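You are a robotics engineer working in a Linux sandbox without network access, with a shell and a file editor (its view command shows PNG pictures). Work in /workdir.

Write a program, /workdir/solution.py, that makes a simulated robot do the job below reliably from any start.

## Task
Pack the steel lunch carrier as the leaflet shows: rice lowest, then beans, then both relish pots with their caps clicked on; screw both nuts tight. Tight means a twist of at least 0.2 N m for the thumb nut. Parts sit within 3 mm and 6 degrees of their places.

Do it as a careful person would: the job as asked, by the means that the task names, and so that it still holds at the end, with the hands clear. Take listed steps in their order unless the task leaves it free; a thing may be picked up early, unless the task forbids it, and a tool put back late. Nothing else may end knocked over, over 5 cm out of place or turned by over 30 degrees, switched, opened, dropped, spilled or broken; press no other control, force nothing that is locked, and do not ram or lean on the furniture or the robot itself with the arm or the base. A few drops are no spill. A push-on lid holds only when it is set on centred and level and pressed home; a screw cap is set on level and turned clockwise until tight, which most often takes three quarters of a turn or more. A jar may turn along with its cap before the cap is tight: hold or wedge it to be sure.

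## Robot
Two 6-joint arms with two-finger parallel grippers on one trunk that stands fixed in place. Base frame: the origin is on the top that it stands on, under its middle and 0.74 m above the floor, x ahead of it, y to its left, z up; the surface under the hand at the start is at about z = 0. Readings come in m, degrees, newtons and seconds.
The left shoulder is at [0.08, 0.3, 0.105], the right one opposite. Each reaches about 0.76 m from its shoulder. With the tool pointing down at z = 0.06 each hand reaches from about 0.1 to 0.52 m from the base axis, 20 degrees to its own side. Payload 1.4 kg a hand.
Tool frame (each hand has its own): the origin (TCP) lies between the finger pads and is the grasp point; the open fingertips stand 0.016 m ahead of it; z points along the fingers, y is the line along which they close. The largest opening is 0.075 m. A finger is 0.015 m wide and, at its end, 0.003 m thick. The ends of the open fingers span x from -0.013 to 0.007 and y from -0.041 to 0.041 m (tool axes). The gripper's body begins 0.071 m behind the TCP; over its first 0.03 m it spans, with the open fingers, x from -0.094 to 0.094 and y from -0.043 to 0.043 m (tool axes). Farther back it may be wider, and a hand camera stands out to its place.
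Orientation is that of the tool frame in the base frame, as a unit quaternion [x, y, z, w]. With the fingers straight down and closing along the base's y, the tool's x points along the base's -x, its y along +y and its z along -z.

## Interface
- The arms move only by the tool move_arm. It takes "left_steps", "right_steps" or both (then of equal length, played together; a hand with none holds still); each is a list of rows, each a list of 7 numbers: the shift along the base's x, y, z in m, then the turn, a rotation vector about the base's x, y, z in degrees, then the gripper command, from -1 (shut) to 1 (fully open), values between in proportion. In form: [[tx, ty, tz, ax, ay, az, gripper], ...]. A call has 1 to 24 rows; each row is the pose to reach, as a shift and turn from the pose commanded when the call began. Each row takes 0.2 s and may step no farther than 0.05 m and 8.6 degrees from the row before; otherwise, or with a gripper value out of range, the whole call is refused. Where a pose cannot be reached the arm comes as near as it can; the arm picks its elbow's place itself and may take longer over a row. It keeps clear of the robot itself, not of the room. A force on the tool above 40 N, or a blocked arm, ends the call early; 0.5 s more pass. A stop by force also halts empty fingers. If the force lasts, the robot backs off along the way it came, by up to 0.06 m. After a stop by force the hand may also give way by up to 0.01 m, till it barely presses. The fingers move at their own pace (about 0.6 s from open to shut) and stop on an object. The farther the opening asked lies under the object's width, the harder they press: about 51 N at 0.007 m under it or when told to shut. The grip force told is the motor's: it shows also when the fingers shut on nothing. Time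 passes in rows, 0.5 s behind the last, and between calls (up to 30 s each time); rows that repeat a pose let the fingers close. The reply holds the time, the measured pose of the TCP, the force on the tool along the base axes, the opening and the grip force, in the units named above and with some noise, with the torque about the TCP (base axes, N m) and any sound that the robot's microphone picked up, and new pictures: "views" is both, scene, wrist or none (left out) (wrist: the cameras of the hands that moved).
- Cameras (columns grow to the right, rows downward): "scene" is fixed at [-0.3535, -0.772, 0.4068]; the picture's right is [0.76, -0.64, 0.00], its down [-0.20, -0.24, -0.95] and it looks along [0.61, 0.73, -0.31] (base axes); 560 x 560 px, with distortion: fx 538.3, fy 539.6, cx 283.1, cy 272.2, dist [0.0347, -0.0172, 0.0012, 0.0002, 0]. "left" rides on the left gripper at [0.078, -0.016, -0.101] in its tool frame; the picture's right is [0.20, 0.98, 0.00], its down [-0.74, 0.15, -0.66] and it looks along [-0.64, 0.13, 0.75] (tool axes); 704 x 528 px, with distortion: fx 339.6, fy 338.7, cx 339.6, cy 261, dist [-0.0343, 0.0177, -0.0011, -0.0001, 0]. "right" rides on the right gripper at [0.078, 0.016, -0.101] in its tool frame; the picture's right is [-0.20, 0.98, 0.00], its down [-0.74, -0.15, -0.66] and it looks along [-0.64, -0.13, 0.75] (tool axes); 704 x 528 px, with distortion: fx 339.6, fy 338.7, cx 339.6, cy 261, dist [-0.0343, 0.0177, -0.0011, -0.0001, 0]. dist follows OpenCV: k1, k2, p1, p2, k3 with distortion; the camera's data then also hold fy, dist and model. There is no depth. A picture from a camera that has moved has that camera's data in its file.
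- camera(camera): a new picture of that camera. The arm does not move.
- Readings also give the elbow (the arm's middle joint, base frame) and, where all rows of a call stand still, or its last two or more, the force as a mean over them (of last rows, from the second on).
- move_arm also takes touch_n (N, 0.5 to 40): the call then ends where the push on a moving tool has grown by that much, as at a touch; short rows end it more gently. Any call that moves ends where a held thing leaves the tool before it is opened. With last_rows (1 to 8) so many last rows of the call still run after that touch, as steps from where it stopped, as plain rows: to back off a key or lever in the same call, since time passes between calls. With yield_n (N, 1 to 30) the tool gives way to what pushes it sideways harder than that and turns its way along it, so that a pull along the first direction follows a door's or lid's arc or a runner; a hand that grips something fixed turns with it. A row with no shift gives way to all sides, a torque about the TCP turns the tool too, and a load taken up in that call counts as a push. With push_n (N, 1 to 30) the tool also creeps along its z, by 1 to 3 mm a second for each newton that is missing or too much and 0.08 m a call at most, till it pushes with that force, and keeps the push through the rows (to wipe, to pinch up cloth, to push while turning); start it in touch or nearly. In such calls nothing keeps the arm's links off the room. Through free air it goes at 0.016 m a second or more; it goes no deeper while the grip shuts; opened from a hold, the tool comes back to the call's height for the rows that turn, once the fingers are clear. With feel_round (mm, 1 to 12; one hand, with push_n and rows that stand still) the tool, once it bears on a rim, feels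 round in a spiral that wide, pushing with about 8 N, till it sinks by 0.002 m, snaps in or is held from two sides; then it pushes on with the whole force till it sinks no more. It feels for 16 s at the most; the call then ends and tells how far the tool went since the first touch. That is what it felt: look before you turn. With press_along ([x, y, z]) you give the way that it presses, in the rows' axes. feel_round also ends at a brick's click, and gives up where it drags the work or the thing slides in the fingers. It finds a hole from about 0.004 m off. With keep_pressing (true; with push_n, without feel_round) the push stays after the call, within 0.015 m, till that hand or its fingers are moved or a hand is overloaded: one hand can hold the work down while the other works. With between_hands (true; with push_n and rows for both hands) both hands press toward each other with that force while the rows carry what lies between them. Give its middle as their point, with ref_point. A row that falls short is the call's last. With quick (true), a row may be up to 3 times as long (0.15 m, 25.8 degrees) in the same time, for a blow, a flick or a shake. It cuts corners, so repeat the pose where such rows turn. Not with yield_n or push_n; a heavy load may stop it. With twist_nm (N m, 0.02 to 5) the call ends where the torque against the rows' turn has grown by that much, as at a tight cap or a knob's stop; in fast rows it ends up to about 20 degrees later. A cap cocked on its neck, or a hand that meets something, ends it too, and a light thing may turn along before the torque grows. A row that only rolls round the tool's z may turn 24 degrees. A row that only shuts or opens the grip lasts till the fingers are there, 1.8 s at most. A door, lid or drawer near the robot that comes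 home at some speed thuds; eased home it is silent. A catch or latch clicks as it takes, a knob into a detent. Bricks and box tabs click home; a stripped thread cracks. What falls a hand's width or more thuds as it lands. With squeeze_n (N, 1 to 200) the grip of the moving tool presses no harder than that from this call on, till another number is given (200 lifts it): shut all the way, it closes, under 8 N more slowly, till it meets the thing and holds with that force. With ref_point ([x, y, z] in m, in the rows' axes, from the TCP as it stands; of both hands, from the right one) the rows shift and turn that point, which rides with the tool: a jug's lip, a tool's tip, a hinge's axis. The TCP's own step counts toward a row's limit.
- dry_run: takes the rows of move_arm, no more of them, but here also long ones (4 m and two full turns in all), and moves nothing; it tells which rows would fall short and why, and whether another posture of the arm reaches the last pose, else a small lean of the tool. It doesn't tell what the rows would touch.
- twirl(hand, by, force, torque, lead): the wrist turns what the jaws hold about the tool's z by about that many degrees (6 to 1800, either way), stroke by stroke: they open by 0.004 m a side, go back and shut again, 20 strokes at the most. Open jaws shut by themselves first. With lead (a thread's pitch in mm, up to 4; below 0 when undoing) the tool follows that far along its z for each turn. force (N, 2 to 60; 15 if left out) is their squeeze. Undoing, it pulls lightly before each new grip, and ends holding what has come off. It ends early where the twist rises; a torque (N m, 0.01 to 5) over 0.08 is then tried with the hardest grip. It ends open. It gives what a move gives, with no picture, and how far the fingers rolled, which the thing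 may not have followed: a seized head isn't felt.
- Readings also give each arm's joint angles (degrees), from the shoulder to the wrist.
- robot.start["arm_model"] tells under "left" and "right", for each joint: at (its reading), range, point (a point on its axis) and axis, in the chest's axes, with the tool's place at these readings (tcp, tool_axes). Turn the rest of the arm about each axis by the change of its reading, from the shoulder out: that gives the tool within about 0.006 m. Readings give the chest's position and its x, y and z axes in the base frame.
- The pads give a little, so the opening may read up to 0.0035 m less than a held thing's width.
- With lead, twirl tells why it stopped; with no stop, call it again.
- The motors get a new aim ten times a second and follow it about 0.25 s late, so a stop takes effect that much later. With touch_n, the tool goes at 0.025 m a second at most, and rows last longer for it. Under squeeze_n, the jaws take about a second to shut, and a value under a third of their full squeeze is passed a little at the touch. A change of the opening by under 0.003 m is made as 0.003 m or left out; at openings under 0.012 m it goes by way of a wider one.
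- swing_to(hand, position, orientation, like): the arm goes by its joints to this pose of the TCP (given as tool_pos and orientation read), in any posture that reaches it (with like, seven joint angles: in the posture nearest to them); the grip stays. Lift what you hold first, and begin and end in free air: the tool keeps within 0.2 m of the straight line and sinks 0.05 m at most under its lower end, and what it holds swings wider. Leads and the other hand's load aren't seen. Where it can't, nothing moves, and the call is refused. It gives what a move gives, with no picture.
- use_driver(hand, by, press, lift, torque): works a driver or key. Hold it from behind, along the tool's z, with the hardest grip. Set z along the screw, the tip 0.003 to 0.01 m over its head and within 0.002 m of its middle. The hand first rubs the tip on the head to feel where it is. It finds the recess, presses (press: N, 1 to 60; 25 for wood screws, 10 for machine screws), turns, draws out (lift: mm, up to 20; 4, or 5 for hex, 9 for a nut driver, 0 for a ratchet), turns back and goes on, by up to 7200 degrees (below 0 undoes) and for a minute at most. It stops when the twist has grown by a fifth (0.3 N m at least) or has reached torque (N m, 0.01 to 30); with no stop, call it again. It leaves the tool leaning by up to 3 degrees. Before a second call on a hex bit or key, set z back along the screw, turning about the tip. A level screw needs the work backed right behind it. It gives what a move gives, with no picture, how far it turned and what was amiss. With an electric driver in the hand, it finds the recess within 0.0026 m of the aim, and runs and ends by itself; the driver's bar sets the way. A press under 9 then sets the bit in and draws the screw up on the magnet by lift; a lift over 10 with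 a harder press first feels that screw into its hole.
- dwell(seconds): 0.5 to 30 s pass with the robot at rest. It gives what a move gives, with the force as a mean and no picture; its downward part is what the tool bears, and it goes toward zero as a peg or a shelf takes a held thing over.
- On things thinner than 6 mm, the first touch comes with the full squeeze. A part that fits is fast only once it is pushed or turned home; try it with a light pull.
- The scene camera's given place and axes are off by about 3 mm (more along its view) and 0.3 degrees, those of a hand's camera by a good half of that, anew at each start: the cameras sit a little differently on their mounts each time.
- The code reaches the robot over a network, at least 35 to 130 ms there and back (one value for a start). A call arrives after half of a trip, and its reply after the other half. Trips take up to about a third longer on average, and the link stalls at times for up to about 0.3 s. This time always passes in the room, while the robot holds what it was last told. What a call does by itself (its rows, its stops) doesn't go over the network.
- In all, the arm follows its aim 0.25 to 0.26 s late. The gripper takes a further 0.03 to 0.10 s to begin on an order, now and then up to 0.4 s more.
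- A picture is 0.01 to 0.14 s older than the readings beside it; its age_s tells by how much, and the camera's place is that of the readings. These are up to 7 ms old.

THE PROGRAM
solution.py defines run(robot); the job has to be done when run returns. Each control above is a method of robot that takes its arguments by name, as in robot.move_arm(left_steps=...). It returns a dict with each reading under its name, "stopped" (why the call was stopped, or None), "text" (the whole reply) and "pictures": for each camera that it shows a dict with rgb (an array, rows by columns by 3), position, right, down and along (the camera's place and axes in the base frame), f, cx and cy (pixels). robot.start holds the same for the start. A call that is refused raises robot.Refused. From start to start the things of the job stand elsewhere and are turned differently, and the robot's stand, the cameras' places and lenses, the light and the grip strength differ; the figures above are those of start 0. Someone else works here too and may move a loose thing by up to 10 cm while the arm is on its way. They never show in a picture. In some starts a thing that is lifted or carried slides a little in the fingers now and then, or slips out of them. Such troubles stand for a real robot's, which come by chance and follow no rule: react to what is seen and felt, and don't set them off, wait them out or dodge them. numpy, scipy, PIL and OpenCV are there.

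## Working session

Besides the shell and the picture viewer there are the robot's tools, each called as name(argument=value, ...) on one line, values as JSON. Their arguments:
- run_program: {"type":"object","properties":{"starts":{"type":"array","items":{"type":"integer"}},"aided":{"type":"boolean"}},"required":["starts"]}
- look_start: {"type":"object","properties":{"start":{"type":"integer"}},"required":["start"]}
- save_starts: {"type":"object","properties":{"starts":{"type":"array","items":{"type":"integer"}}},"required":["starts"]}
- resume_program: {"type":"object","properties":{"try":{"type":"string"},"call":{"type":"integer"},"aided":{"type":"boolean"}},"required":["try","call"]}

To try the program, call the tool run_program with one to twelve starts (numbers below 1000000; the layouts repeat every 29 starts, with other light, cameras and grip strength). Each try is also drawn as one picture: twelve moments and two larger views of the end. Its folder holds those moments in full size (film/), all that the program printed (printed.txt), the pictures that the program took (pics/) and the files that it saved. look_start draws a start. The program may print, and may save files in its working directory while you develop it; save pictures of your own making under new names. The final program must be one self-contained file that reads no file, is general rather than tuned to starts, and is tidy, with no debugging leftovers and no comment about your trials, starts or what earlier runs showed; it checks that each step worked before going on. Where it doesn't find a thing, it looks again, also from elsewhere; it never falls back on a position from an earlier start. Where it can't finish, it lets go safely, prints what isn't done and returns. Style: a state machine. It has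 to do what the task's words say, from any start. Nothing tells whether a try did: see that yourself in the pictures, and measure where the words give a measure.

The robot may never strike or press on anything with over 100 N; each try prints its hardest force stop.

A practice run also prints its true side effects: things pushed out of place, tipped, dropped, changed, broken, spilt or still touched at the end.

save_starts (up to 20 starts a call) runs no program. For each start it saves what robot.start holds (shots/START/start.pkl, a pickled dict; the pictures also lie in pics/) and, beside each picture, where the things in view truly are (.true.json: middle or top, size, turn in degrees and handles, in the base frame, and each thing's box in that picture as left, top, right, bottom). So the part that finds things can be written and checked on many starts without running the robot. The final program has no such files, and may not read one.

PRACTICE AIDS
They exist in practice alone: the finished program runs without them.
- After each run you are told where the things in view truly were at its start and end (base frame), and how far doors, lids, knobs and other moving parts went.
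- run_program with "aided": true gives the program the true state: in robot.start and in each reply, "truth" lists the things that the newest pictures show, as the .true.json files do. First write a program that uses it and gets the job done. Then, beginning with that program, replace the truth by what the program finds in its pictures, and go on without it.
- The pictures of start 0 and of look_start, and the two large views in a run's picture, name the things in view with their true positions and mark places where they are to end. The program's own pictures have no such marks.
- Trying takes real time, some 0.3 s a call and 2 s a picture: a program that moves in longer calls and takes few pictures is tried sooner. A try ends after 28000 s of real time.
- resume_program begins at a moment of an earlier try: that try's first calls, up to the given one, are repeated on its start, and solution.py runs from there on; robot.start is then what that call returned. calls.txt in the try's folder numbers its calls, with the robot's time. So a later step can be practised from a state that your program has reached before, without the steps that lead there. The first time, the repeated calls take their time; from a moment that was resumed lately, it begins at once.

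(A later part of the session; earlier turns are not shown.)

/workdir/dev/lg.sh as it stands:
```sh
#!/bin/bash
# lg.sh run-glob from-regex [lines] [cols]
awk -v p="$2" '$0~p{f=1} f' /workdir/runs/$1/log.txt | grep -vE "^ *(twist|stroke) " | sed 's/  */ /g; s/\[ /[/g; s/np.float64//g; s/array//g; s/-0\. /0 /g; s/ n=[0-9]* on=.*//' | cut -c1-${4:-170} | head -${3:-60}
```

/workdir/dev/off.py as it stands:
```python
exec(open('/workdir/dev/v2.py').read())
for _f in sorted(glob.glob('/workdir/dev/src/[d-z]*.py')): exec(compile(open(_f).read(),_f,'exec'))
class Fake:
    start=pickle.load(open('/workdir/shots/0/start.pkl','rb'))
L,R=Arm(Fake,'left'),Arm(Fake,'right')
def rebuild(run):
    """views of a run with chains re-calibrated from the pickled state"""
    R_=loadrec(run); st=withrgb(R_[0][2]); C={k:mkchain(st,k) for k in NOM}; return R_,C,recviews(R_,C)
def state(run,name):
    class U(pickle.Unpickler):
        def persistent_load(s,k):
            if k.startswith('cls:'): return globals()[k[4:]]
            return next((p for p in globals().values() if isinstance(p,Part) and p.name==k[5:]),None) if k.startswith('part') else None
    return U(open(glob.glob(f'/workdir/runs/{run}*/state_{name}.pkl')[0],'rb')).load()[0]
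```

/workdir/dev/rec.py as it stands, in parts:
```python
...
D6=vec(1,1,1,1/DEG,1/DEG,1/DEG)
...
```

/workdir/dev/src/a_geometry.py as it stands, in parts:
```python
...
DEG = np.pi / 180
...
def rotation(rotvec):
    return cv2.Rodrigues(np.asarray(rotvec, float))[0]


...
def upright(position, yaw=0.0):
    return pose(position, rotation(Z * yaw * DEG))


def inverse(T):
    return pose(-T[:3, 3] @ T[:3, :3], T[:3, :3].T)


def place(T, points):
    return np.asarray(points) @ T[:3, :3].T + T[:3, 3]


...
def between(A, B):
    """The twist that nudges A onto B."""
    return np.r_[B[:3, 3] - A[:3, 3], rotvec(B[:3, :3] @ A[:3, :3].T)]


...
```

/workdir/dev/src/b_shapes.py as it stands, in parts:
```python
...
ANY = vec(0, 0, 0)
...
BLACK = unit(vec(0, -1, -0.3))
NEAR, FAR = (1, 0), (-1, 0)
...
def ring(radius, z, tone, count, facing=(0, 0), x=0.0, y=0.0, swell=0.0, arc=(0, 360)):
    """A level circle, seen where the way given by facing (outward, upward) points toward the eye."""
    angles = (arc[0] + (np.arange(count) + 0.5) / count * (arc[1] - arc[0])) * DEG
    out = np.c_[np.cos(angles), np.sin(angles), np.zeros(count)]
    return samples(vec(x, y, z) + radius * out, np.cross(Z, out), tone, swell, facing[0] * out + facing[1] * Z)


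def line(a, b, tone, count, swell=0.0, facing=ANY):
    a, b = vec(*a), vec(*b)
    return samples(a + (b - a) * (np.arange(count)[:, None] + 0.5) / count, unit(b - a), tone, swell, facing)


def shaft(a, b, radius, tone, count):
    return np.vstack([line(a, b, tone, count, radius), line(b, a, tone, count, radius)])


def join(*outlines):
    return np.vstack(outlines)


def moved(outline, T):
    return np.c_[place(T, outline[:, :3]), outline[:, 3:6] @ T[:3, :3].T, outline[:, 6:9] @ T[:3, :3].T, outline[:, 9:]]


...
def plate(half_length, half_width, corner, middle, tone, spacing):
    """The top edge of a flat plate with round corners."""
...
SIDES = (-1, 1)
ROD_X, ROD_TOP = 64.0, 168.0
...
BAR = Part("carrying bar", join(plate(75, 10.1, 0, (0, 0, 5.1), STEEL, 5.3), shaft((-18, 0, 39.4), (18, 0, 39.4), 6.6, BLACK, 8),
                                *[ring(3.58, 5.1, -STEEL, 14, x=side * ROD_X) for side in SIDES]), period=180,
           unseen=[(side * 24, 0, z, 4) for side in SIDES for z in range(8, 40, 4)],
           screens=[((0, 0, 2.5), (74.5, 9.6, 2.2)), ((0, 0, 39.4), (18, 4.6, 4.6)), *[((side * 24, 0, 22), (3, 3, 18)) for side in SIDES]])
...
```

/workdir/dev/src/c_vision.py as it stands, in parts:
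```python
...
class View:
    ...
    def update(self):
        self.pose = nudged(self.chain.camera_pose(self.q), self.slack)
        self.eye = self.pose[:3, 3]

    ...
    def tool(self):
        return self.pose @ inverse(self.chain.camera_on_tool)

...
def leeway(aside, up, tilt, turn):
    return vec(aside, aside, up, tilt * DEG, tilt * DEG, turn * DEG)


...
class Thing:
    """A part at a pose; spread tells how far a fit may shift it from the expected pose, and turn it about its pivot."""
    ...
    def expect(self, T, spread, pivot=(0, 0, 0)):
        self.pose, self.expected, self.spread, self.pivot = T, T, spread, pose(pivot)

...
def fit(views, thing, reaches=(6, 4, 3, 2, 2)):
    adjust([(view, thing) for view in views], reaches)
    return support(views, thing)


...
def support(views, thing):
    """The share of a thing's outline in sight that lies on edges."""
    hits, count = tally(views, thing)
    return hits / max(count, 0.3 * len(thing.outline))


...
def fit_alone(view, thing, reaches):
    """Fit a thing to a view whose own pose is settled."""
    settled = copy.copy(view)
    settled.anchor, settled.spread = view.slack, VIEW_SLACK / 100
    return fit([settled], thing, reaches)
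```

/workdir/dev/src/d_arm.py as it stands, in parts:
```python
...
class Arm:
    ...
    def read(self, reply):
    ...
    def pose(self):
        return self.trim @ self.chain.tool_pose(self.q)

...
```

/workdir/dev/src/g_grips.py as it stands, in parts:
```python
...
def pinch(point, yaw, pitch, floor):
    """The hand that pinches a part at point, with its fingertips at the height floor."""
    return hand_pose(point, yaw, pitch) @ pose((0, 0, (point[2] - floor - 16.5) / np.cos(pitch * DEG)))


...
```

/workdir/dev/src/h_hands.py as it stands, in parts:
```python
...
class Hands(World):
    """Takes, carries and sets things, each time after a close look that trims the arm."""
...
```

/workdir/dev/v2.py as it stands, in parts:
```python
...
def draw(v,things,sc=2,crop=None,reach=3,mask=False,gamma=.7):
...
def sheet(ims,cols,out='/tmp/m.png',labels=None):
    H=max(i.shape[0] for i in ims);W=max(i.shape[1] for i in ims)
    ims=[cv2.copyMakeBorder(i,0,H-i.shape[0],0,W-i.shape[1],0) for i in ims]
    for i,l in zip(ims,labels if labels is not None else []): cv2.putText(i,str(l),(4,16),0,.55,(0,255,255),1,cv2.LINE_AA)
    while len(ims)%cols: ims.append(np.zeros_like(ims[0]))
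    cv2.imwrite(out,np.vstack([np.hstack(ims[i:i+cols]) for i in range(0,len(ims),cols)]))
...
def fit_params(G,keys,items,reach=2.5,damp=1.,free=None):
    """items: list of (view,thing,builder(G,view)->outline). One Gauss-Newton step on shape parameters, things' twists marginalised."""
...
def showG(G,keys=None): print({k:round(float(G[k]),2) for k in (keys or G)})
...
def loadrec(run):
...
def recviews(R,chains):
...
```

```bash
cd /workdir; dev/lg.sh '034_start20' '===== carrying' 45 150; cat dev/cut2.py; cat dev/v2.py; cat dev/mont.py; grep -n "def " dev/v1.py dev/v0.py dev/shapefit.py
```

```text
===== carrying bar
> start_over 310
> choose 311
 suited [(5.5, 28), (5.5, 35), ((2.5), 20)]
 grasp carrying bar 8.58 [285.59 -270.55 8.01] pitch 28.0 yaw 94.63
> pick 311
 loose 0.8 [-1.18 3.34 0. 0. 0 -0.09] [0.29 -0.84 -0.02 -0.42 0.04 -0.03]
 shut 13.0 55.1 [0.1 0.9 0.36 -0.18 0.09 0.28]
 load [0.74, 0.65] 2 [-0.43 0.08 -0.26 0.14 0.24 -0.13] 13.0
> carry 319
 carry 8.82
 load [0.42, 0.33] 11 [0.1 0 0. 0. -0.05 -0.18] 13.0
 carrier 0.66 130 [0.01 -0.11 -0.03] [-0.03 0.51 -0.77 -0.01 -0.07 0.07]
 carrier 0.54 129 [0.24 -0.72 -0.49] [-0.03 0.1 -0.56 -0.09 -0.11 0.01]
 base [0.04 -0.05 0 0. 0. -0.03]
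> line_up 322
 load [0.37, 0.3] 11 [-0.12 0.01 -0.02 0.01 0.05 0.36] 13.0
 carrier 0.68 226 [0.09 0.04 0.05] [-0.42 -0.2 -1.17 0.13 -0.31 -0.08]
 carrier 0.55 228 [0.29 0.24 0.3 ] [-0.04 -0.03 -1.24 0.15 -0.31 0. ]
 base [-0.3 -0.22 0 0. 0 -0.12]
 set [-0.15 -0.55 0.3 -0.02 -0.55 -0.06]
> lower 327
 down 6.0 [0.68 1.01 10.06 0.7 0.98 12.98] [0.7 0.2 4.7]
TROUBLE the carrying bar does not go in 328
> back_off 328
> carry 329
 carry 8.82
 load [0.42, 0.33] 11 [-0.13 0.01 -0.01 0. 0.06 -0.08] 13.0
 carrier 0.67 124 [-0.11 -0.02 -0.01] [0.5 0.08 -0.47 -0.06 -0.11 -0.01]
 carrier 0.56 123 [-0.56 -0.13 -0.12] [0.08 0.02 -0.39 -0.09 -0.11 -0.01]
 base [0.09 -0.04 0. 0. 0. -0.03]
> line_up 332
 load [0.34, 0.29] 11 [0.17 -0.04 0.04 -0.03 -0.08 -0.01] 13.0
 carrier 0.67 201 [0.02 0.03 0.05] [-0.08 -0.14 -0.6 -0.01 -0.11 -0.1 ]
 carrier 0.56 201 [-0.12 0.17 0.18] [0.02 -0.02 -0.63 0 -0.11 0 ]
 base [-0.09 -0.07 0 0. 0 0.04]
 set [0.18 0.24 0.01 -0.36 0.25 -0.01]
> lower 337
 down 6.0 [0.76 1.93 9.91 0.71 1.88 13.52] [0. -0.1 7. ]
TROUBLE the carrying bar does not go in 338
> back_off 338
> seek_carrier 339
 find carrier 0.52 [-1.37 0.26 0.03 -0.01 0.02 0.36]
> carry 342
 carry 8.8
exec(open('/workdir/dev/off.py').read())
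def say(*a,**k): pass
drawn=say; chance=say
W=state('033','s17'); R_=loadrec('033')
for t in W.things: t.outline=t.part.outline
V={v.n+358:v for v in recviews(R_,{'right':W.right.chain}) if v.n+358>797}
def lens(hw,hh,z,sw,count):
    o=oval(hw-sw,hh-sw,z,count); o=samples(o[:,:3],o[:,3:6],ANY,sw,-Y)
    return join(o,moved(o,upright((0,0,0),180)))
def spoon(G,foot=False):
    o=[shaft((0,0,41),(0,0,G['zt']-4),G['r'],RED,14),ring(G['rt']-1,G['zt']-1,RED,12,FAR,swell=1),*[line((s*G['nw'],0,82),(s*G['nw'],0,96),ANY,5) for s in SIDES],lens(G['hw'],G['hh'],G['zc'],G['sw'],32)]
    if foot: o+=[shaft((0,0,5),(0,0,41),G['r'],RED,9),ring(G['rb']-G['sb'],G['z0']+G['sb'],RED,14,(1,0),swell=G['sb'])]
    return join(*o)
held=lambda G,v=None:spoon(G,True); stand=lambda G,v=None:spoon(G)
G=dict(zt=78,r=4.8,rt=4.3,nw=3.2,hw=15,hh=22,zc=119,sw=1.3,rb=4.8,sb=3.3,z0=0)
items=[]; ex={}
for n,z,b in ((821,6,stand),(824,6,stand),(846,6,stand),(849,6,stand),(830,54,held),(855,53,held),(833,56.3,held)):
    v=V[n]; v.blockers=W.packed; v.spread=Hands.CLOSE
    c=W.carrier(leeway(1.5,.05,.03,.5)); adjust([(v,c)],Hands.NEARING); v.anchor=v.slack.copy()
    T=c.pose@pose((-SOCKET_X,SOCKET_Y,z)); 
    if b is held: T=shifted(T,{830:(0,-2,0),855:(0,1,0),833:(0,0.5,0)}[n])
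    t=Thing(SPOON,T,leeway(.3,.1,.3,4) if b is stand else leeway(.5,.3,.3 if n!=833 else 1.5,2)); t.outline=b(G); v.blockers=[]
    print(n,fit_alone(v,t,Hands.NEARING),between(T,t.pose)*D6,v.slack*D6); items.append((v,t,b))
keys=['zt','r','rt','hh','zc','sw','z0','sb']
for it in range(12):
    e=fit_params(G,keys,items,3 if it<6 else 2,damp=3.)
    for v,t,b in items: fit_alone(v,t,(2,2))
showG(G); print(e)
for v,t,b in items: print(support([v],t),between(t.expected,t.pose)*D6)
sheet([draw(v,[t],4,800)[:,270:530] for v,t,b in items],7)
# offline: load the sources, plus drawing helpers
import pickle,os,sys,glob,json,time
for _f in ('a_geometry','b_shapes','c_vision'): exec(compile(open(f'/workdir/dev/src/{_f}.py').read(),_f,'exec'))
np.set_printoptions(precision=2,suppress=True,linewidth=220)
NOM={'left':pose((77.7,-16.1,-101.1),rotation(vec(-34.35,-27.95,74.71)*DEG)),'right':pose((77.6,16.1,-101.0),rotation(vec(-29.51,-36.23,96.83)*DEG))}
def mkview(d,side,chain,hide=True):
    q=chain.solve(read_pose(d,side),np.array(d[side+'_joint angles'])[chain.real]*DEG,False)
    v=View(d['pictures'][side],chain,q,d[side+'_width']*1000); v.rgb=d['pictures'][side]['rgb']; v.d=d
    return v.hide_hand() if hide else v
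def draw(v,things,sc=2,crop=None,reach=3,mask=False,gamma=.7):
    im=(255*np.clip(v.image[:,:,::-1]*.8,0,1)**gamma).astype(np.uint8)
    if mask: im[v.clear==0]=im[v.clear==0]*[1,.7,.7]
    im=cv2.resize(im,None,fx=sc,fy=sc,interpolation=cv2.INTER_CUBIC); U=[]
    for t in things:
        P,off,n,w=v.measure(t.outline,t.pose,reach); uv=v.project(P); U.append(uv)
        for u,o,ww in zip(uv,off,w):
            cv2.circle(im,tuple(((u+.5)*sc*16-8).astype(int)),18,(0,255,0) if ww>.5 and abs(o)<.7 else (0,255,255) if ww>.3 and abs(o)<1.5 else (255,0,255),-1,cv2.LINE_AA,4)
    if crop and len(np.vstack(U)):
        c=(np.median(np.vstack(U),0)*sc).astype(int); im=cv2.getRectSubPix(im,(crop,crop),(float(c[0]),float(c[1])))
    return im[::-1,::-1].copy()
def sheet(ims,cols,out='/tmp/m.png',labels=None):
    H=max(i.shape[0] for i in ims);W=max(i.shape[1] for i in ims)
    ims=[cv2.copyMakeBorder(i,0,H-i.shape[0],0,W-i.shape[1],0) for i in ims]
    for i,l in zip(ims,labels if labels is not None else []): cv2.putText(i,str(l),(4,16),0,.55,(0,255,255),1,cv2.LINE_AA)
    while len(ims)%cols: ims.append(np.zeros_like(ims[0]))
    cv2.imwrite(out,np.vstack([np.hstack(ims[i:i+cols]) for i in range(0,len(ims),cols)]))
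def shots():
    for s in sorted(map(int,os.listdir('/workdir/shots'))):
        f=f'/workdir/shots/{s}/start.pkl'
        if os.path.exists(f): yield s,pickle.load(open(f,'rb'))
def fit_params(G,keys,items,reach=2.5,damp=1.,free=None):
    """items: list of (view,thing,builder(G,view)->outline). One Gauss-Newton step on shape parameters, things' twists marginalised."""
    K=len(keys); th=list(dict.fromkeys(t for _,t,_ in items)); N=K+6*len(th)
    H=np.diag(np.concatenate([np.full(K,damp)]+[t.spread**-2. for t in th])); g=np.zeros(N); R=[]
    for v,t,b in items:
        t.outline=b(G,v); off,w,J=edge_terms(v,t,reach)
        if not len(off): continue
        _,uv,n,seen=v.trace(t.outline,t.pose)
        Jk=np.stack([((v.trace(b({**G,k:G[k]+.01},v),t.pose)[1]-uv)*n).sum(1)[seen]/.01 for k in keys],1)
        Jf=np.c_[Jk,J[:,:6]]; ix=np.r_[np.arange(K),K+6*th.index(t)+np.arange(6)]; w=w/(1+(off/(reach/3))**2)**2
        H[np.ix_(ix,ix)]+=(Jf.T*w)@Jf; g[ix]+=(Jf.T*w)@off; R.append(off[w>0])
    x=np.linalg.solve(H,g)
    for i,k in enumerate(keys): G[k]+=x[i]
    for i,t in enumerate(th): t.pose=nudged(t.pose,x[K+6*i:K+6*i+6])
    for v,t,b in items: t.outline=b(G,v)
    return np.median(abs(np.concatenate(R)))
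def showG(G,keys=None): print({k:round(float(G[k]),2) for k in (keys or G)})
def mkchain(st,side):
    c=Chain(st,side); m0=c.mount; find_mount(mkview(st,side,c,False)); return c
def joint(G,keys,items,chains,reaches,expected,damp=.3):
    views=list(dict.fromkeys(v for v,_,_ in items)); things=list(dict.fromkeys(t for _,t,_ in items))
    owners=views+things+list(chains)+['G']; spreads=[VIEW_SLACK]*len(views)+[t.spread for t in things]+[c.SPREAD for c in chains]+[np.full(len(keys),1/damp)]
    ends=np.cumsum([len(s) for s in spreads]); slots={o:np.arange(e-len(s),e) for o,s,e in zip(owners,spreads,ends)}; st=np.concatenate(spreads)**-2.
    for reach in reaches:
        strain=np.concatenate([v.slack for v in views]+[between(expected.setdefault(t,t.pose),t.pose) for t in things]+[c.calibration for c in chains]+[np.zeros(len(keys))])
        var={}
        for b in set(b for _,_,b in items):
            o=b(G); var[b]=(o,[(i,p) for i,p in ((i,b({**G,k:G[k]+.01})) for i,k in enumerate(keys)) if p.shape==o.shape and abs(p-o).max()>0])
        terms=[]
        for v,t,b in items:
            t.outline=var[b][0]; off,w,J=edge_terms(v,t,reach)
            if not len(off): continue
            P_,uv,n,seen=v.trace(t.outline,t.pose); seen&=v.unblocked(P_); Jk=np.zeros((len(off),len(keys)))
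            for i,p in var[b][1]: Jk[:,i]=((v.trace(p,t.pose)[1]-uv)*n).sum(1)[seen]/.01
            ix=np.r_[slots[t],slots[v]]
            if v.chain in chains: J=np.c_[J,J[:,6:]@v.chain.camera_jacobian(v.q)]; ix=np.r_[ix,slots[v.chain]]
            terms.append((off,w,np.c_[J,Jk],np.r_[ix,slots['G']]))
        x=np.zeros(len(strain))
        for sc in reach*vec(1,.5,.25,.2):
            H,g=np.diag(st),-st*strain
            for off,w,J,ix in terms:
                W=J.T*w/(1+((off-J@x[ix])/sc)**2)**2; H[np.ix_(ix,ix)]+=W@J; g[ix]+=W@off
            x=np.linalg.solve(H,g)
        for c in chains: c.calibration=c.calibration+x[slots[c]]
        for t in things: t.pose=nudged(t.pose,x[slots[t]])
        for v in views: v.slack=v.slack+x[slots[v]]; v.update()
        for i,k in enumerate(keys): G[k]+=x[slots['G']][i]
    for v,t,b in items: t.outline=b(G)
    return np.median(abs(np.concatenate([o[w>0] for o,w,_,_ in terms])))
D6=vec(1,1,1,1/DEG,1/DEG,1/DEG)
def loadrec(run):
    d=glob.glob(f'/workdir/runs/{run}*')[0]; out=[]; f=open(d+'/rec.pkl','rb')
    try:
        while True: out.append(pickle.load(f))
    except EOFError: pass
    files=sorted(glob.glob(d+'/pics/*.png'),key=lambda p:int(os.path.basename(p).split('_')[0])); by={}
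    for p in files: by.setdefault(os.path.basename(p)[:-4].split('_')[1],[]).append(p)
    for n,kw,r in out:
        for k,p in r['pictures'].items():
            if by.get(k): p['file']=by[k].pop(0)
    return out
def withrgb(r):
    r=dict(r); r['pictures']={k:dict(p,rgb=cv2.imread(p['file'])[:,:,::-1]) for k,p in r['pictures'].items() if 'file' in p}; return r
def recviews(R,chains):
    out=[]; last=None; Q={k:c.at for k,c in chains.items()}; PLAY=vec(.12,0,0,0,0,0)*DEG
    for i,(n,kw,r) in enumerate(R):
        if 'left_tool_pos' in r:
            last=r
            for k,c in chains.items():
                m=c.solve(read_pose(r,k),np.array(r[k+'_joint angles'])[c.real]*DEG,False); Q[k]=np.clip(Q[k],m-PLAY,m+PLAY)
        for side in r['pictures']:
            if side in chains:
                d=withrgb(r); v=View(d['pictures'][side],chains[side],Q[side],last[side+'_width']*1000).hide_hand(); v.rgb=d['pictures'][side]['rgb']; v.side=side; v.n=i; v.d=last; out.append(v)
    return out
import sys,cv2,numpy as np,os
# mont.py out cols scale [rot] files...
out,cols,sc=sys.argv[1],int(sys.argv[2]),float(sys.argv[3]); fs=sys.argv[4:]
rot=fs[0]=='rot'; fs=fs[rot:]
ims=[]
for f in fs:
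    im=cv2.imread(f)
    if rot: im=im[::-1,::-1].copy()
    im=cv2.resize(im,None,fx=sc,fy=sc,interpolation=cv2.INTER_CUBIC if sc>1 else cv2.INTER_AREA)
    cv2.putText(im,os.path.basename(f)[:-4],(4,16),0,.55,(0,255,255),1,cv2.LINE_AA); ims.append(im)
H=max(i.shape[0] for i in ims);W=max(i.shape[1] for i in ims)
ims=[cv2.copyMakeBorder(i,0,H-i.shape[0],0,W-i.shape[1],0) for i in ims]
while len(ims)%cols: ims.append(np.zeros_like(ims[0]))
cv2.imwrite(out,np.vstack([np.hstack(ims[i:i+cols]) for i in range(0,len(ims),cols)]))
dev/v1.py:5:def quat_pose(d,side):
dev/v1.py:8:def campose(p): return tidy_pose(np.array(p['position'])*1000,np.array([p['right'],p['down'],p['along']]).T)
dev/v0.py:5:def rv(v): return cv2.Rodrigues(np.asarray(v,float))[0]
dev/v0.py:6:def lg(R): return Rot.from_matrix(R).as_rotvec()
dev/v0.py:8:    def __init__(s,pic):
dev/v0.py:14:    def proj(s,P,R=None,p=None):
dev/v0.py:19:    def ray(s,uv):
dev/v0.py:23:    def hit(s,uv,z):
dev/v0.py:25:    def ok(s,uv,m=3):
dev/v0.py:30:    def prof(s,uv,n,half,st=.5):
dev/v0.py:38:def circ(c,r,n=60):
dev/v0.py:41:def normals(v,P,T):
dev/v0.py:44:def edges(v,P,T,half):
dev/v0.py:51:def draw(v,Ps,sc=2,col=(0,0,255),im=None):
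dev/v0.py:56:def fmask(views):
dev/v0.py:60:def load(run,side):
dev/shapefit.py:10:def tinf(tone,seats=0):
```

```bash
cd /workdir/runs; ls 034_start20/p3[1-4]*.jpg | tr '\n' ' '; python3 ../dev/mont.py /tmp/m.png 2 0.75 $(ls 034_start20/p3[1-2]*.jpg | head -4)
```

```text
034_start20/p310.jpg 034_start20/p314.jpg 034_start20/p322.jpg 034_start20/p325.jpg 034_start20/p332.jpg 034_start20/p335.jpg 034_start20/p342.jpg 034_start20/p345.jpg 034_start20/p348.jpg 
```

View /tmp/m.png

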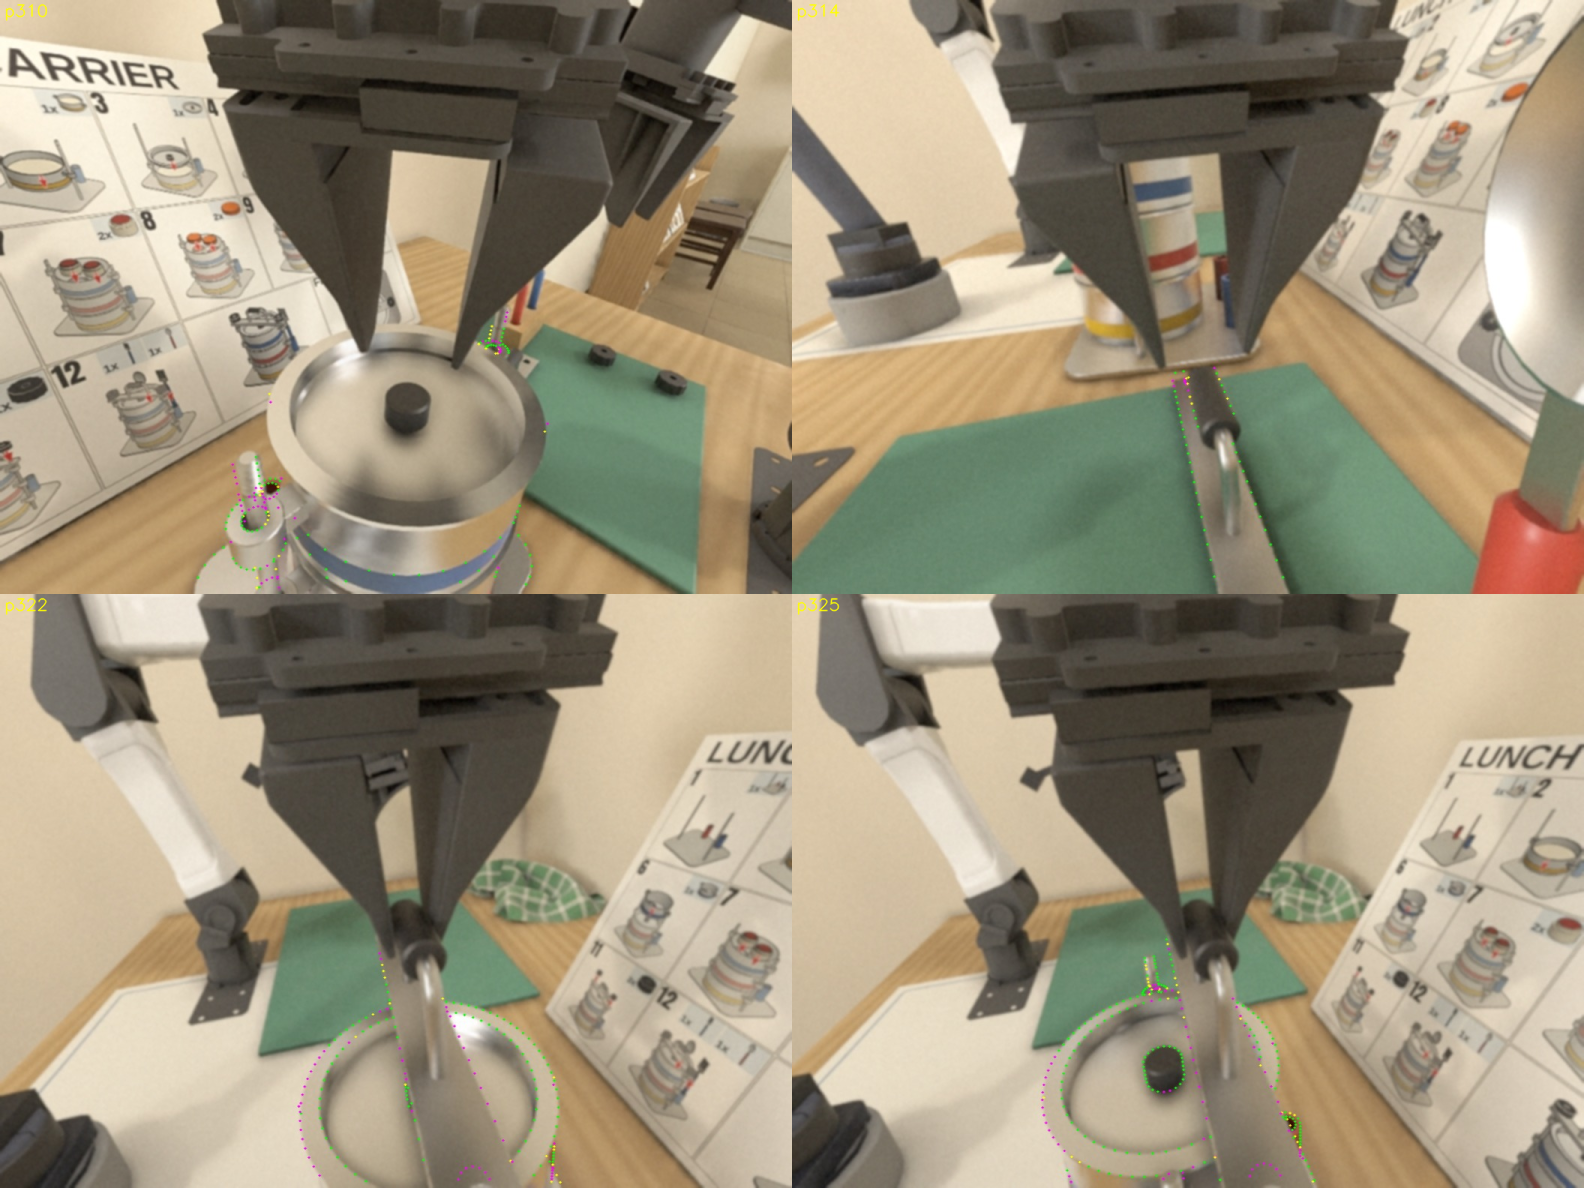

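```bash
cd /workdir/dev; cat > bar2.py <<'EOF'
exec(open('/workdir/dev/off.py').read())
def say(*a,**k): pass
drawn=say; chance=say
def bar(G,v=None):
    o=[plate(75,10.1,0,(0,0,5.1),ANY,5.3),shaft((-G['L'],0,G['z']),(G['L'],0,G['z']),G['r'],BLACK,8)]
    for s in SIDES:
        o+=[ring(3.58,5.1,ANY,14,x=s*ROD_X),shaft((s*G['px'],0,7),(s*G['px'],0,29),G['pr'],ANY,6),
            moved(join(ring(G['re'],G['L'],BLACK,20,FAR),ring(G['re'],-G['L'],BLACK,20,NEAR))[:40*(s>0)],pose((0,0,G['z']),rotation(Y*np.pi/2)))]
    return join(*o)
G=dict(L=18,z=39.4,r=6.6,re=6.6,px=26,pr=3)
items=[]
for run in ('034_start20','034_start0','034_start7','034_start12'):
    W=state(run,'s0'); R_=loadrec(run); V=recviews(R_,{'right':W.right.chain}); t=next(t for t in W.things if t.part is BAR); t.outline=bar(G); t.spread=leeway(1,.1,.05,1)
    for v,old in zip(V,W.surveys[W.right][0]):
        v.slack=old.slack; v.update(); v.blockers=[]
        if support([v],t)>.5: items.append((v,t,bar))
print(len(items))
for it in range(14):
    e=fit_params(G,list(G),items,5 if it<4 else 3 if it<8 else 2,damp=1.)
showG(G); print(e,[round(support([v],t),2) for v,t,b in items])
sheet([draw(v,[t],4,640) for v,t,b in items[:6]],3)
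EOF
python3 bar2.py
```

```text
14
{'L': 18.14, 'z': 39.29, 'r': 6.65, 're': 3.23, 'px': 26.12, 'pr': 2.89}
0.3017333965398076 [np.float64(0.9), np.float64(0.87), np.float64(0.74), np.float64(0.8), np.float64(0.86), np.float64(0.51), np.float64(0.7), np.float64(0.92), np.float64(0.82), np.float64(0.88), np.float64(0.84), np.float64(0.85), np.float64(0.8), np.float64(0.65)]
```

View /tmp/m.png

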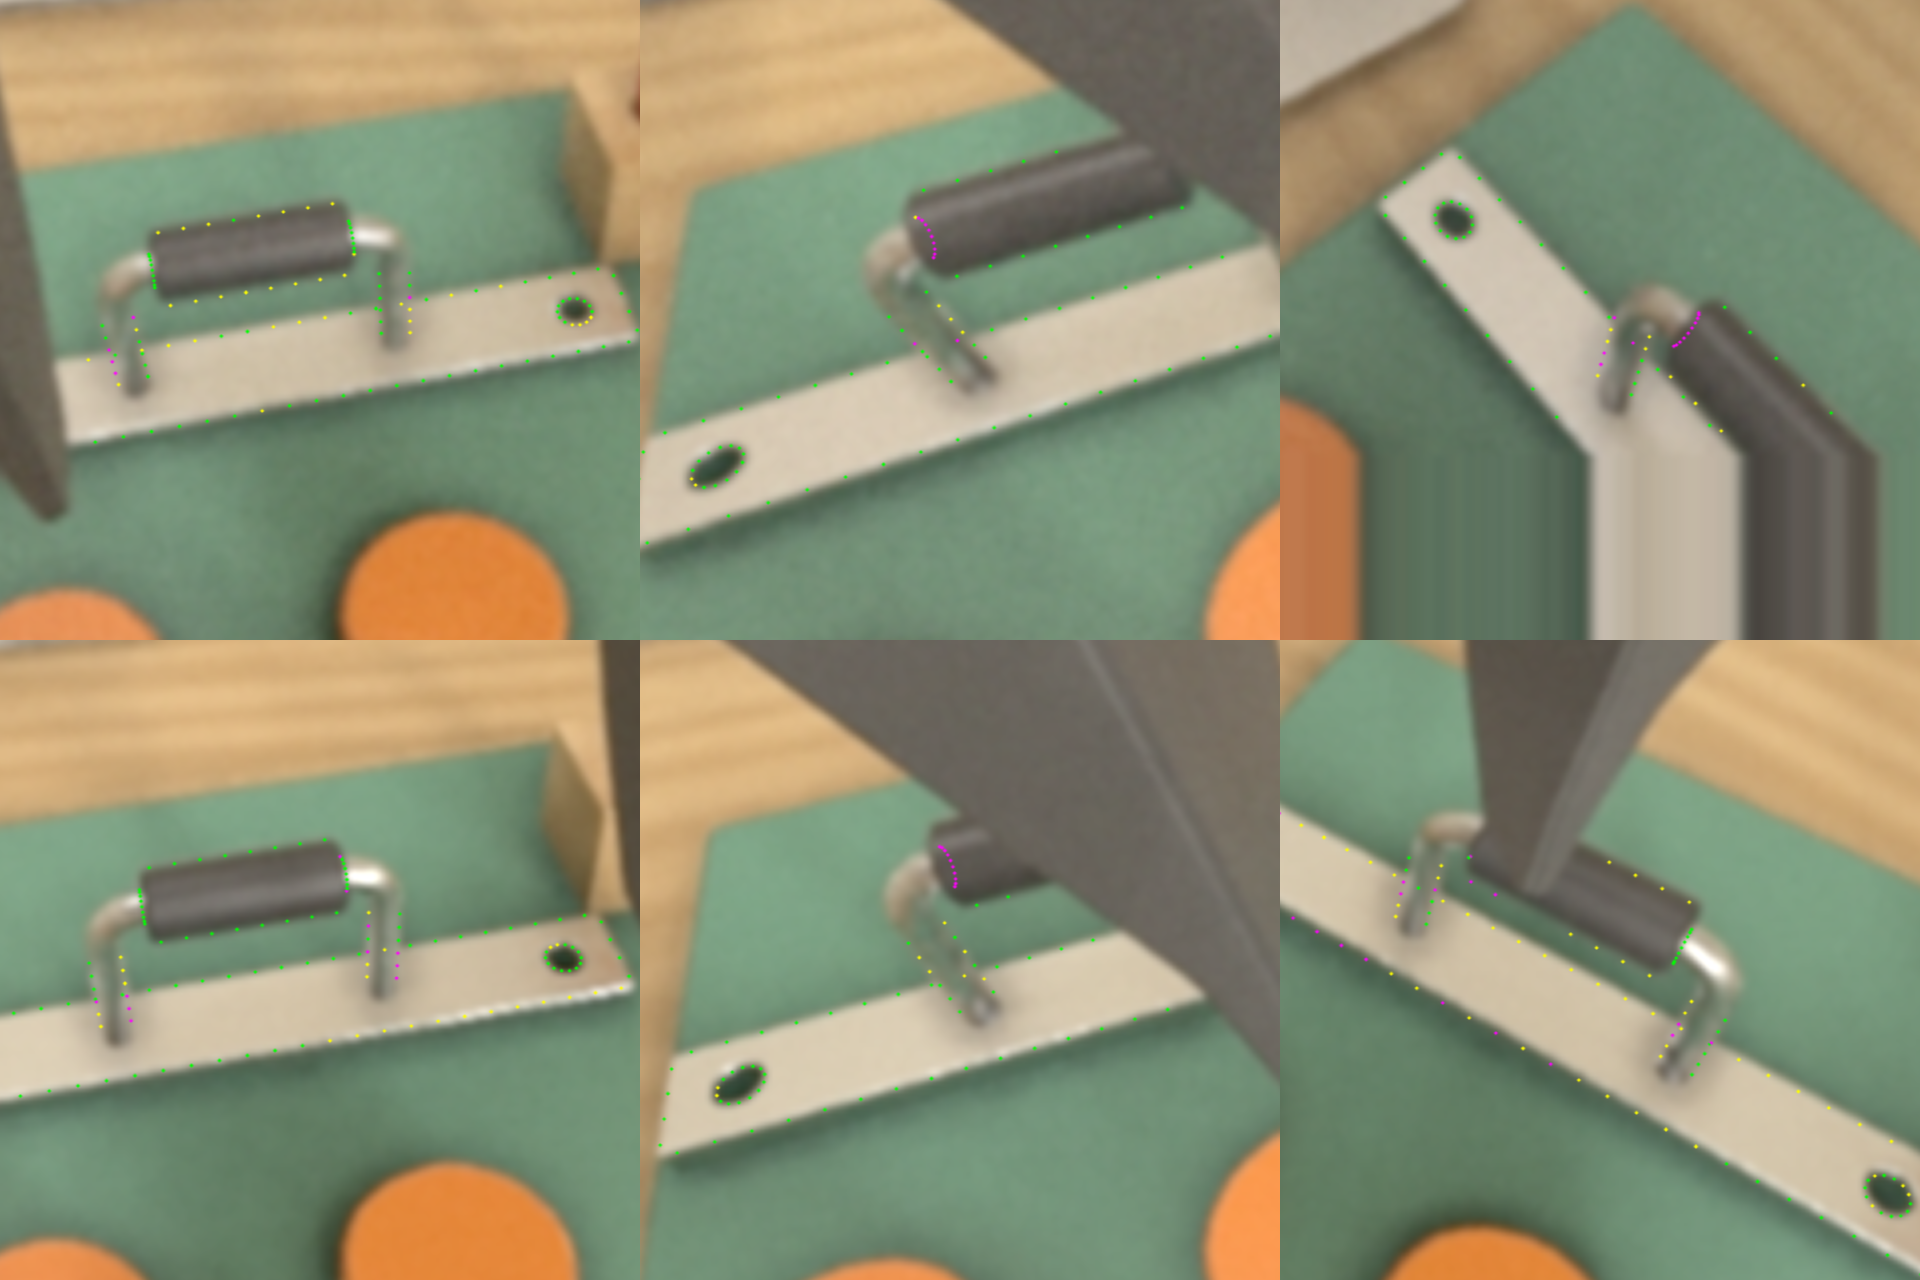

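```bash
cd /workdir/dev; cat > bar2.py <<'EOF'
exec(open('/workdir/dev/off.py').read())
def say(*a,**k): pass
drawn=say; chance=say
def bar(G,v=None):
    ends=moved(join(ring(G['re'],G['L'],BLACK,14,(0,1),arc=(-80,80)),ring(G['re'],-G['L'],BLACK,8,(0,1),arc=(110,250))),pose((0,0,G['z']),rotation(Y*np.pi/2)))
    half=join(ends,line((-G['L'],0,G['z']),(G['L'],0,G['z']),BLACK,8,G['r']),ring(G['hr'],5.1,ANY,18,x=ROD_X),shaft((G['px'],0,7),(G['px'],0,29),G['pr'],ANY,5))
    return join(plate(75,10.1,0,(0,0,5.1),ANY,5.3),half,moved(half,upright((0,0,0),180)))
G=dict(L=18,z=39.3,r=6.65,re=6.5,px=26.1,pr=2.7,hr=3.58)
items=[]
for run in ('034_start20','034_start0','034_start7','034_start12'):
    W=state(run,'s0'); R_=loadrec(run); V=recviews(R_,{'right':W.right.chain}); t=next(t for t in W.things if t.part is BAR); t.outline=bar(G); t.expect(t.pose,leeway(1,.1,.05,1))
    for v,old in zip(V,W.surveys[W.right][0]):
        v.slack=old.slack; v.update(); v.blockers=[]
        if support([v],t)>.5: items.append((v,t,bar))
    if run=='034_start20': V20,t20=V,t
for it in range(10):
    e=fit_params(G,list(G),items,3 if it<4 else 2,damp=1.)
showG(G); print(e,np.array([support([v],t) for v,t,b in items]))
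v=next(v for v in V20 if v.n==314); v.spread=Hands.CLOSE; t=Thing(BAR,t20.pose,leeway(3,.1,.05,2)); t.outline=bar(G); print(fit([v],t,Hands.NEARING),between(t20.pose,t.pose)*D6,v.slack*D6); out=[draw(v,[t],2,700)]
hold=inverse(pinch((0,0,39.4),0,28,27))
for v in V20:
    if v.n in (319,322,325,345):
        t=Thing(BAR,v.tool@hold); t.outline=bar(G); t.expect(t.pose,leeway(4,4,6,4),(0,0,39)); q=fit_alone(v,t,Hands.NEARING); print(v.n,q,between(hold,inverse(v.tool)@t.pose)*D6,place(inverse(v.tool@hold),t.at)); out.append(draw(v,[t],2,700))
sheet(out[:4],2)
EOF
python3 bar2.py
```

```text
{'L': 17.94, 'z': 39.28, 'r': 6.65, 're': 5.89, 'px': 26.05, 'pr': 2.95, 'hr': 3.59}
0.30732384752393294 [0.9  0.94 0.88 0.83 0.97 0.52 0.82 0.94 0.94 0.89 0.83 0.9  0.82 0.69]
0.5416423558990161 [-0.43  0.05 -0.    0.   -0.   -0.05] [ 0.11 -0.01  0.14 -0.03 -0.   -0.01]
319 0.5388592664517607 [ 5.21  0.38 -1.93 -0.23 -1.25  0.13] [-5.5   0.38 -0.74]
322 0.49176371473050307 [ 2.23  0.02  1.6  -0.72 -3.29 -0.28] [-1.22  0.02 -2.46]
325 0.38512618817672734 [-0.34 -0.21  3.95  0.88 -3.47 -1.19] [ 2.15 -0.21 -3.33]
345 0.4565472456937035 [ 4.25  0.24 -0.92  0.45 -0.44  0.04] [-4.19  0.24 -1.18]
```

View /tmp/m.png

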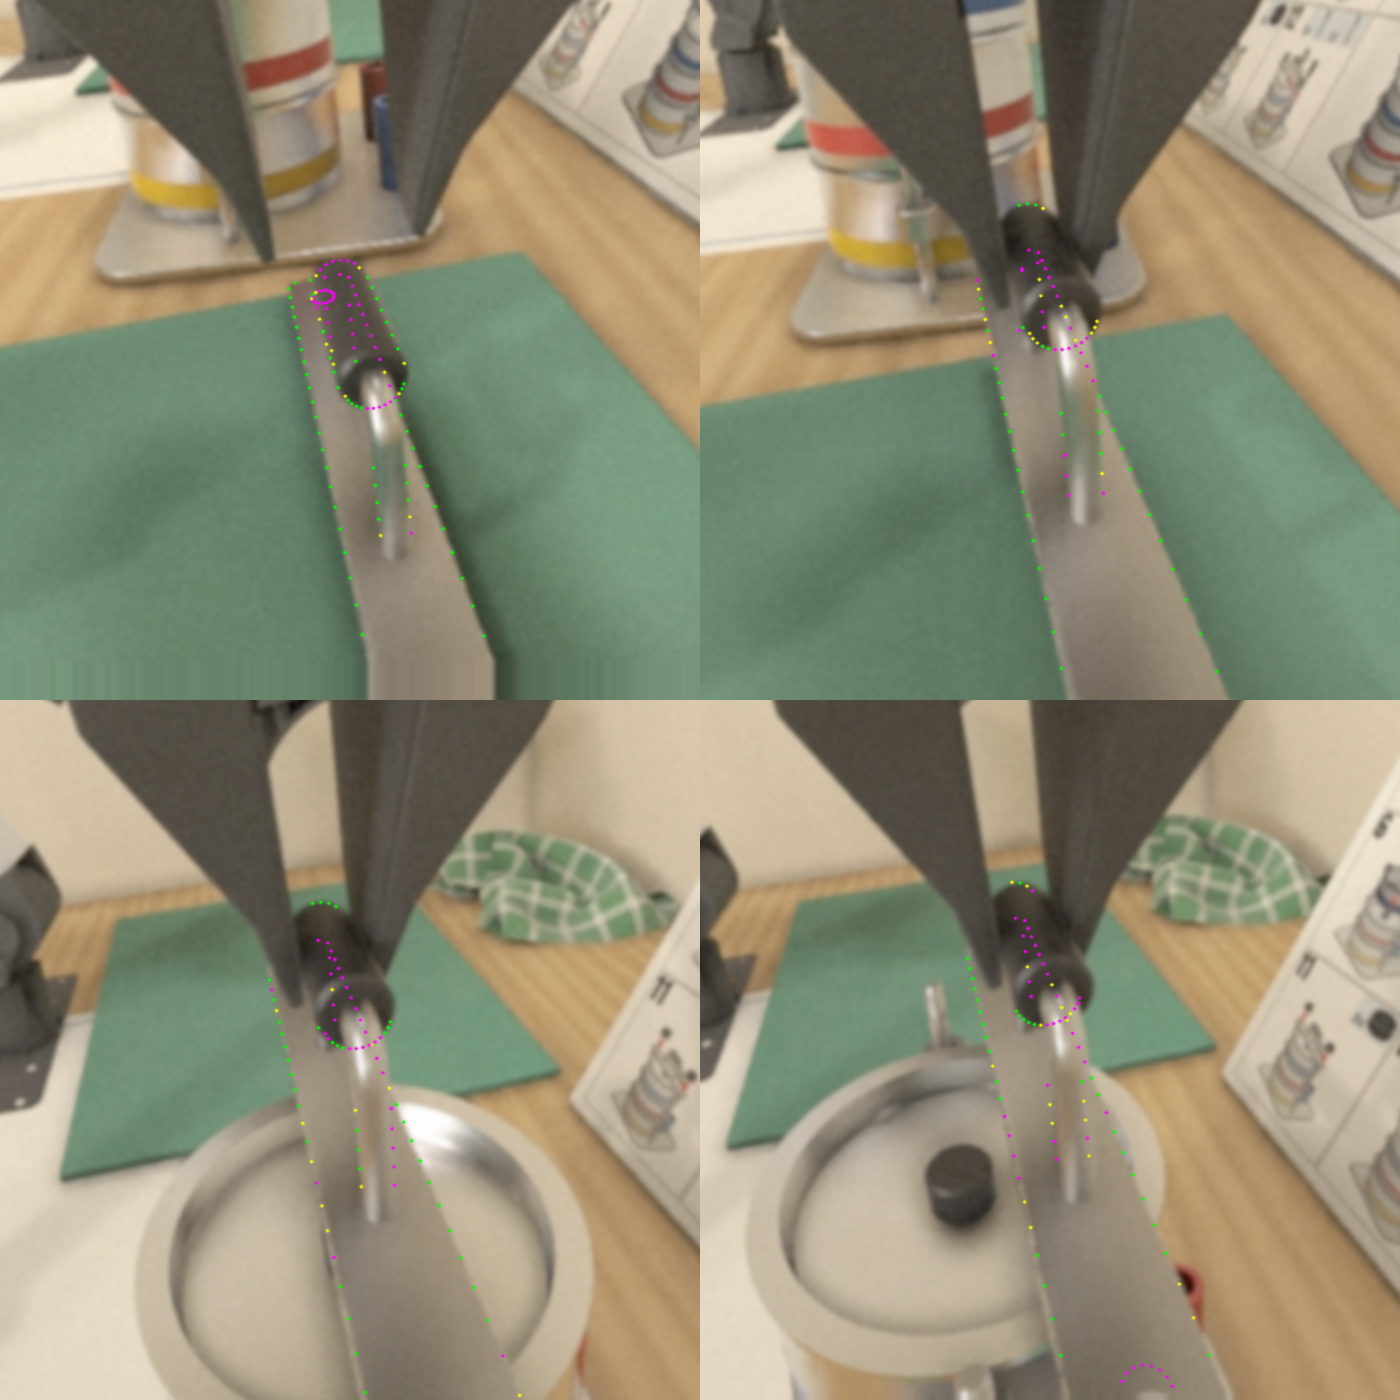

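```bash
cd /workdir/dev; cat > bar2.py <<'EOF'
exec(open('/workdir/dev/off.py').read())
def say(*a,**k): pass
drawn=say; chance=say
def bar(G,v=None):
    sw=G['sw']
    ends=join(*[ring(G['r']-sw,G['L']-sw,BLACK,6,(0,1),swell=sw,arc=a) for a in ((-85,-25),(25,85))],ring(G['r']-sw,sw-G['L'],BLACK,8,(0,1),swell=sw,arc=(110,250)))
    ends=moved(ends,pose((0,0,G['z']),rotation(Y*np.pi/2)))
    half=join(ends,line((-16,0,G['z']),(16,0,G['z']),BLACK,8,G['r']),ring(3.59,5.1,ANY,18,x=ROD_X),ring(G['fr'],5.1,ANY,12,(1,-.5),x=26),shaft((26,0,18),(26,0,29),G['pr'],ANY,3))
    return join(plate(75,10.1,0,(0,0,5.1),ANY,5.3),half,moved(half,upright((0,0,0),180)))
G=dict(L=18.1,z=39.3,r=6.65,sw=1.5,pr=2.9,fr=2.6)
items=[]
for run in ('034_start20','034_start0','034_start7','034_start12'):
    W=state(run,'s0'); R_=loadrec(run); V=recviews(R_,{'right':W.right.chain}); t=next(t for t in W.things if t.part is BAR); t.outline=bar(G); t.expect(t.pose,leeway(1,.1,.05,1))
    for v,old in zip(V,W.surveys[W.right][0]):
        v.slack=old.slack; v.update(); v.blockers=[]
        if support([v],t)>.5: items.append((v,t,bar))
    if run=='034_start20': V20,t20=V,t
v=next(v for v in V20 if v.n==314); v.spread=Hands.CLOSE; t=Thing(BAR,t20.pose,leeway(3,.1,.05,2)); t.outline=bar(G); print(fit([v],t,Hands.NEARING),between(t20.pose,t.pose)*D6,v.slack*D6)
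items+=[(v,t,bar)]*2; n0=len(items)-1
hold=inverse(pinch((0,0,39.4),0,28,27))
for v in V20:
    if v.n in (319,322,325,345):
        t=Thing(BAR,v.tool@hold); t.outline=bar(G); t.expect(t.pose@pose((-3.8,0,0)),leeway(.7,.7,.7,1.5),(0,0,39)); v.blockers=[t]; q=fit_alone(v,t,Hands.NEARING); v.blockers=[]; items.append((v,t,bar))
for it in range(10):
    e=fit_params(G,list(G),items,3 if it<4 else 2,damp=1.)
showG(G); print(e,np.array([support([v],t) for v,t,b in items]))
for v,t,b in items[n0+1:]:
    for dx in (0,-4,-8):
        t.expect(v.tool@hold@pose((dx,0,0)),leeway(4,4,6,4),(0,0,39)); v.blockers=[t]; q=fit_alone(v,t,Hands.NEARING); print(v.n,dx,round(q,2),between(hold,inverse(v.tool)@t.pose)[3:]/DEG,place(inverse(v.tool@hold),t.at))
EOF
python3 bar2.py
```

```text
0.596946614738452 [-0.61 -0.07 -0.   -0.    0.   -0.06] [ 0.15  0.02  0.06  0.03 -0.05 -0.01]
{'L': 18.08, 'z': 39.31, 'r': 6.67, 'sw': 1.58, 'pr': 3.04, 'fr': 2.58}
0.28873267560166904 [0.89 0.93 0.93 0.88 0.97 0.47 0.82 0.97 0.95 0.91 0.86 0.91 0.83 0.71 0.6  0.6  0.71 0.59 0.49 0.61]
319 0 0.59 [ 1.39  0.77 -0.55] [-0.4   0.13 -2.12]
319 -4 0.82 [-0.37 -0.43  0.28] [-6.24  0.43 -0.81]
319 -8 0.8 [-0.36 -0.44  0.28] [-6.33  0.44 -0.75]
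322 0 0.54 [ 1.15 -3.16 -1.24] [ 5.33 -0.14 -2.68]
322 -4 0.74 [-0.36 -0.33  0.5 ] [-6.06  0.39 -0.98]
322 -8 0.74 [-0.34 -0.3   0.51] [-6.22  0.4  -0.9 ]
325 0 0.57 [-0.18 -1.14 -0.53] [-0.25 -0.04 -3.05]
325 -4 0.63 [-0.14 -1.   -0.52] [-5.01  0.06 -1.32]
325 -8 0.66 [-0.56 -0.34  0.48] [-6.32  0.6  -0.81]
345 0 0.59 [ 1.19  2.16 -0.21] [-0.09  0.13 -2.08]
345 -4 0.79 [-0.6   0.98  0.53] [-6.97  0.52 -0.66]
345 -8 0.77 [-0.58  1.01  0.54] [-7.12  0.53 -0.58]
```

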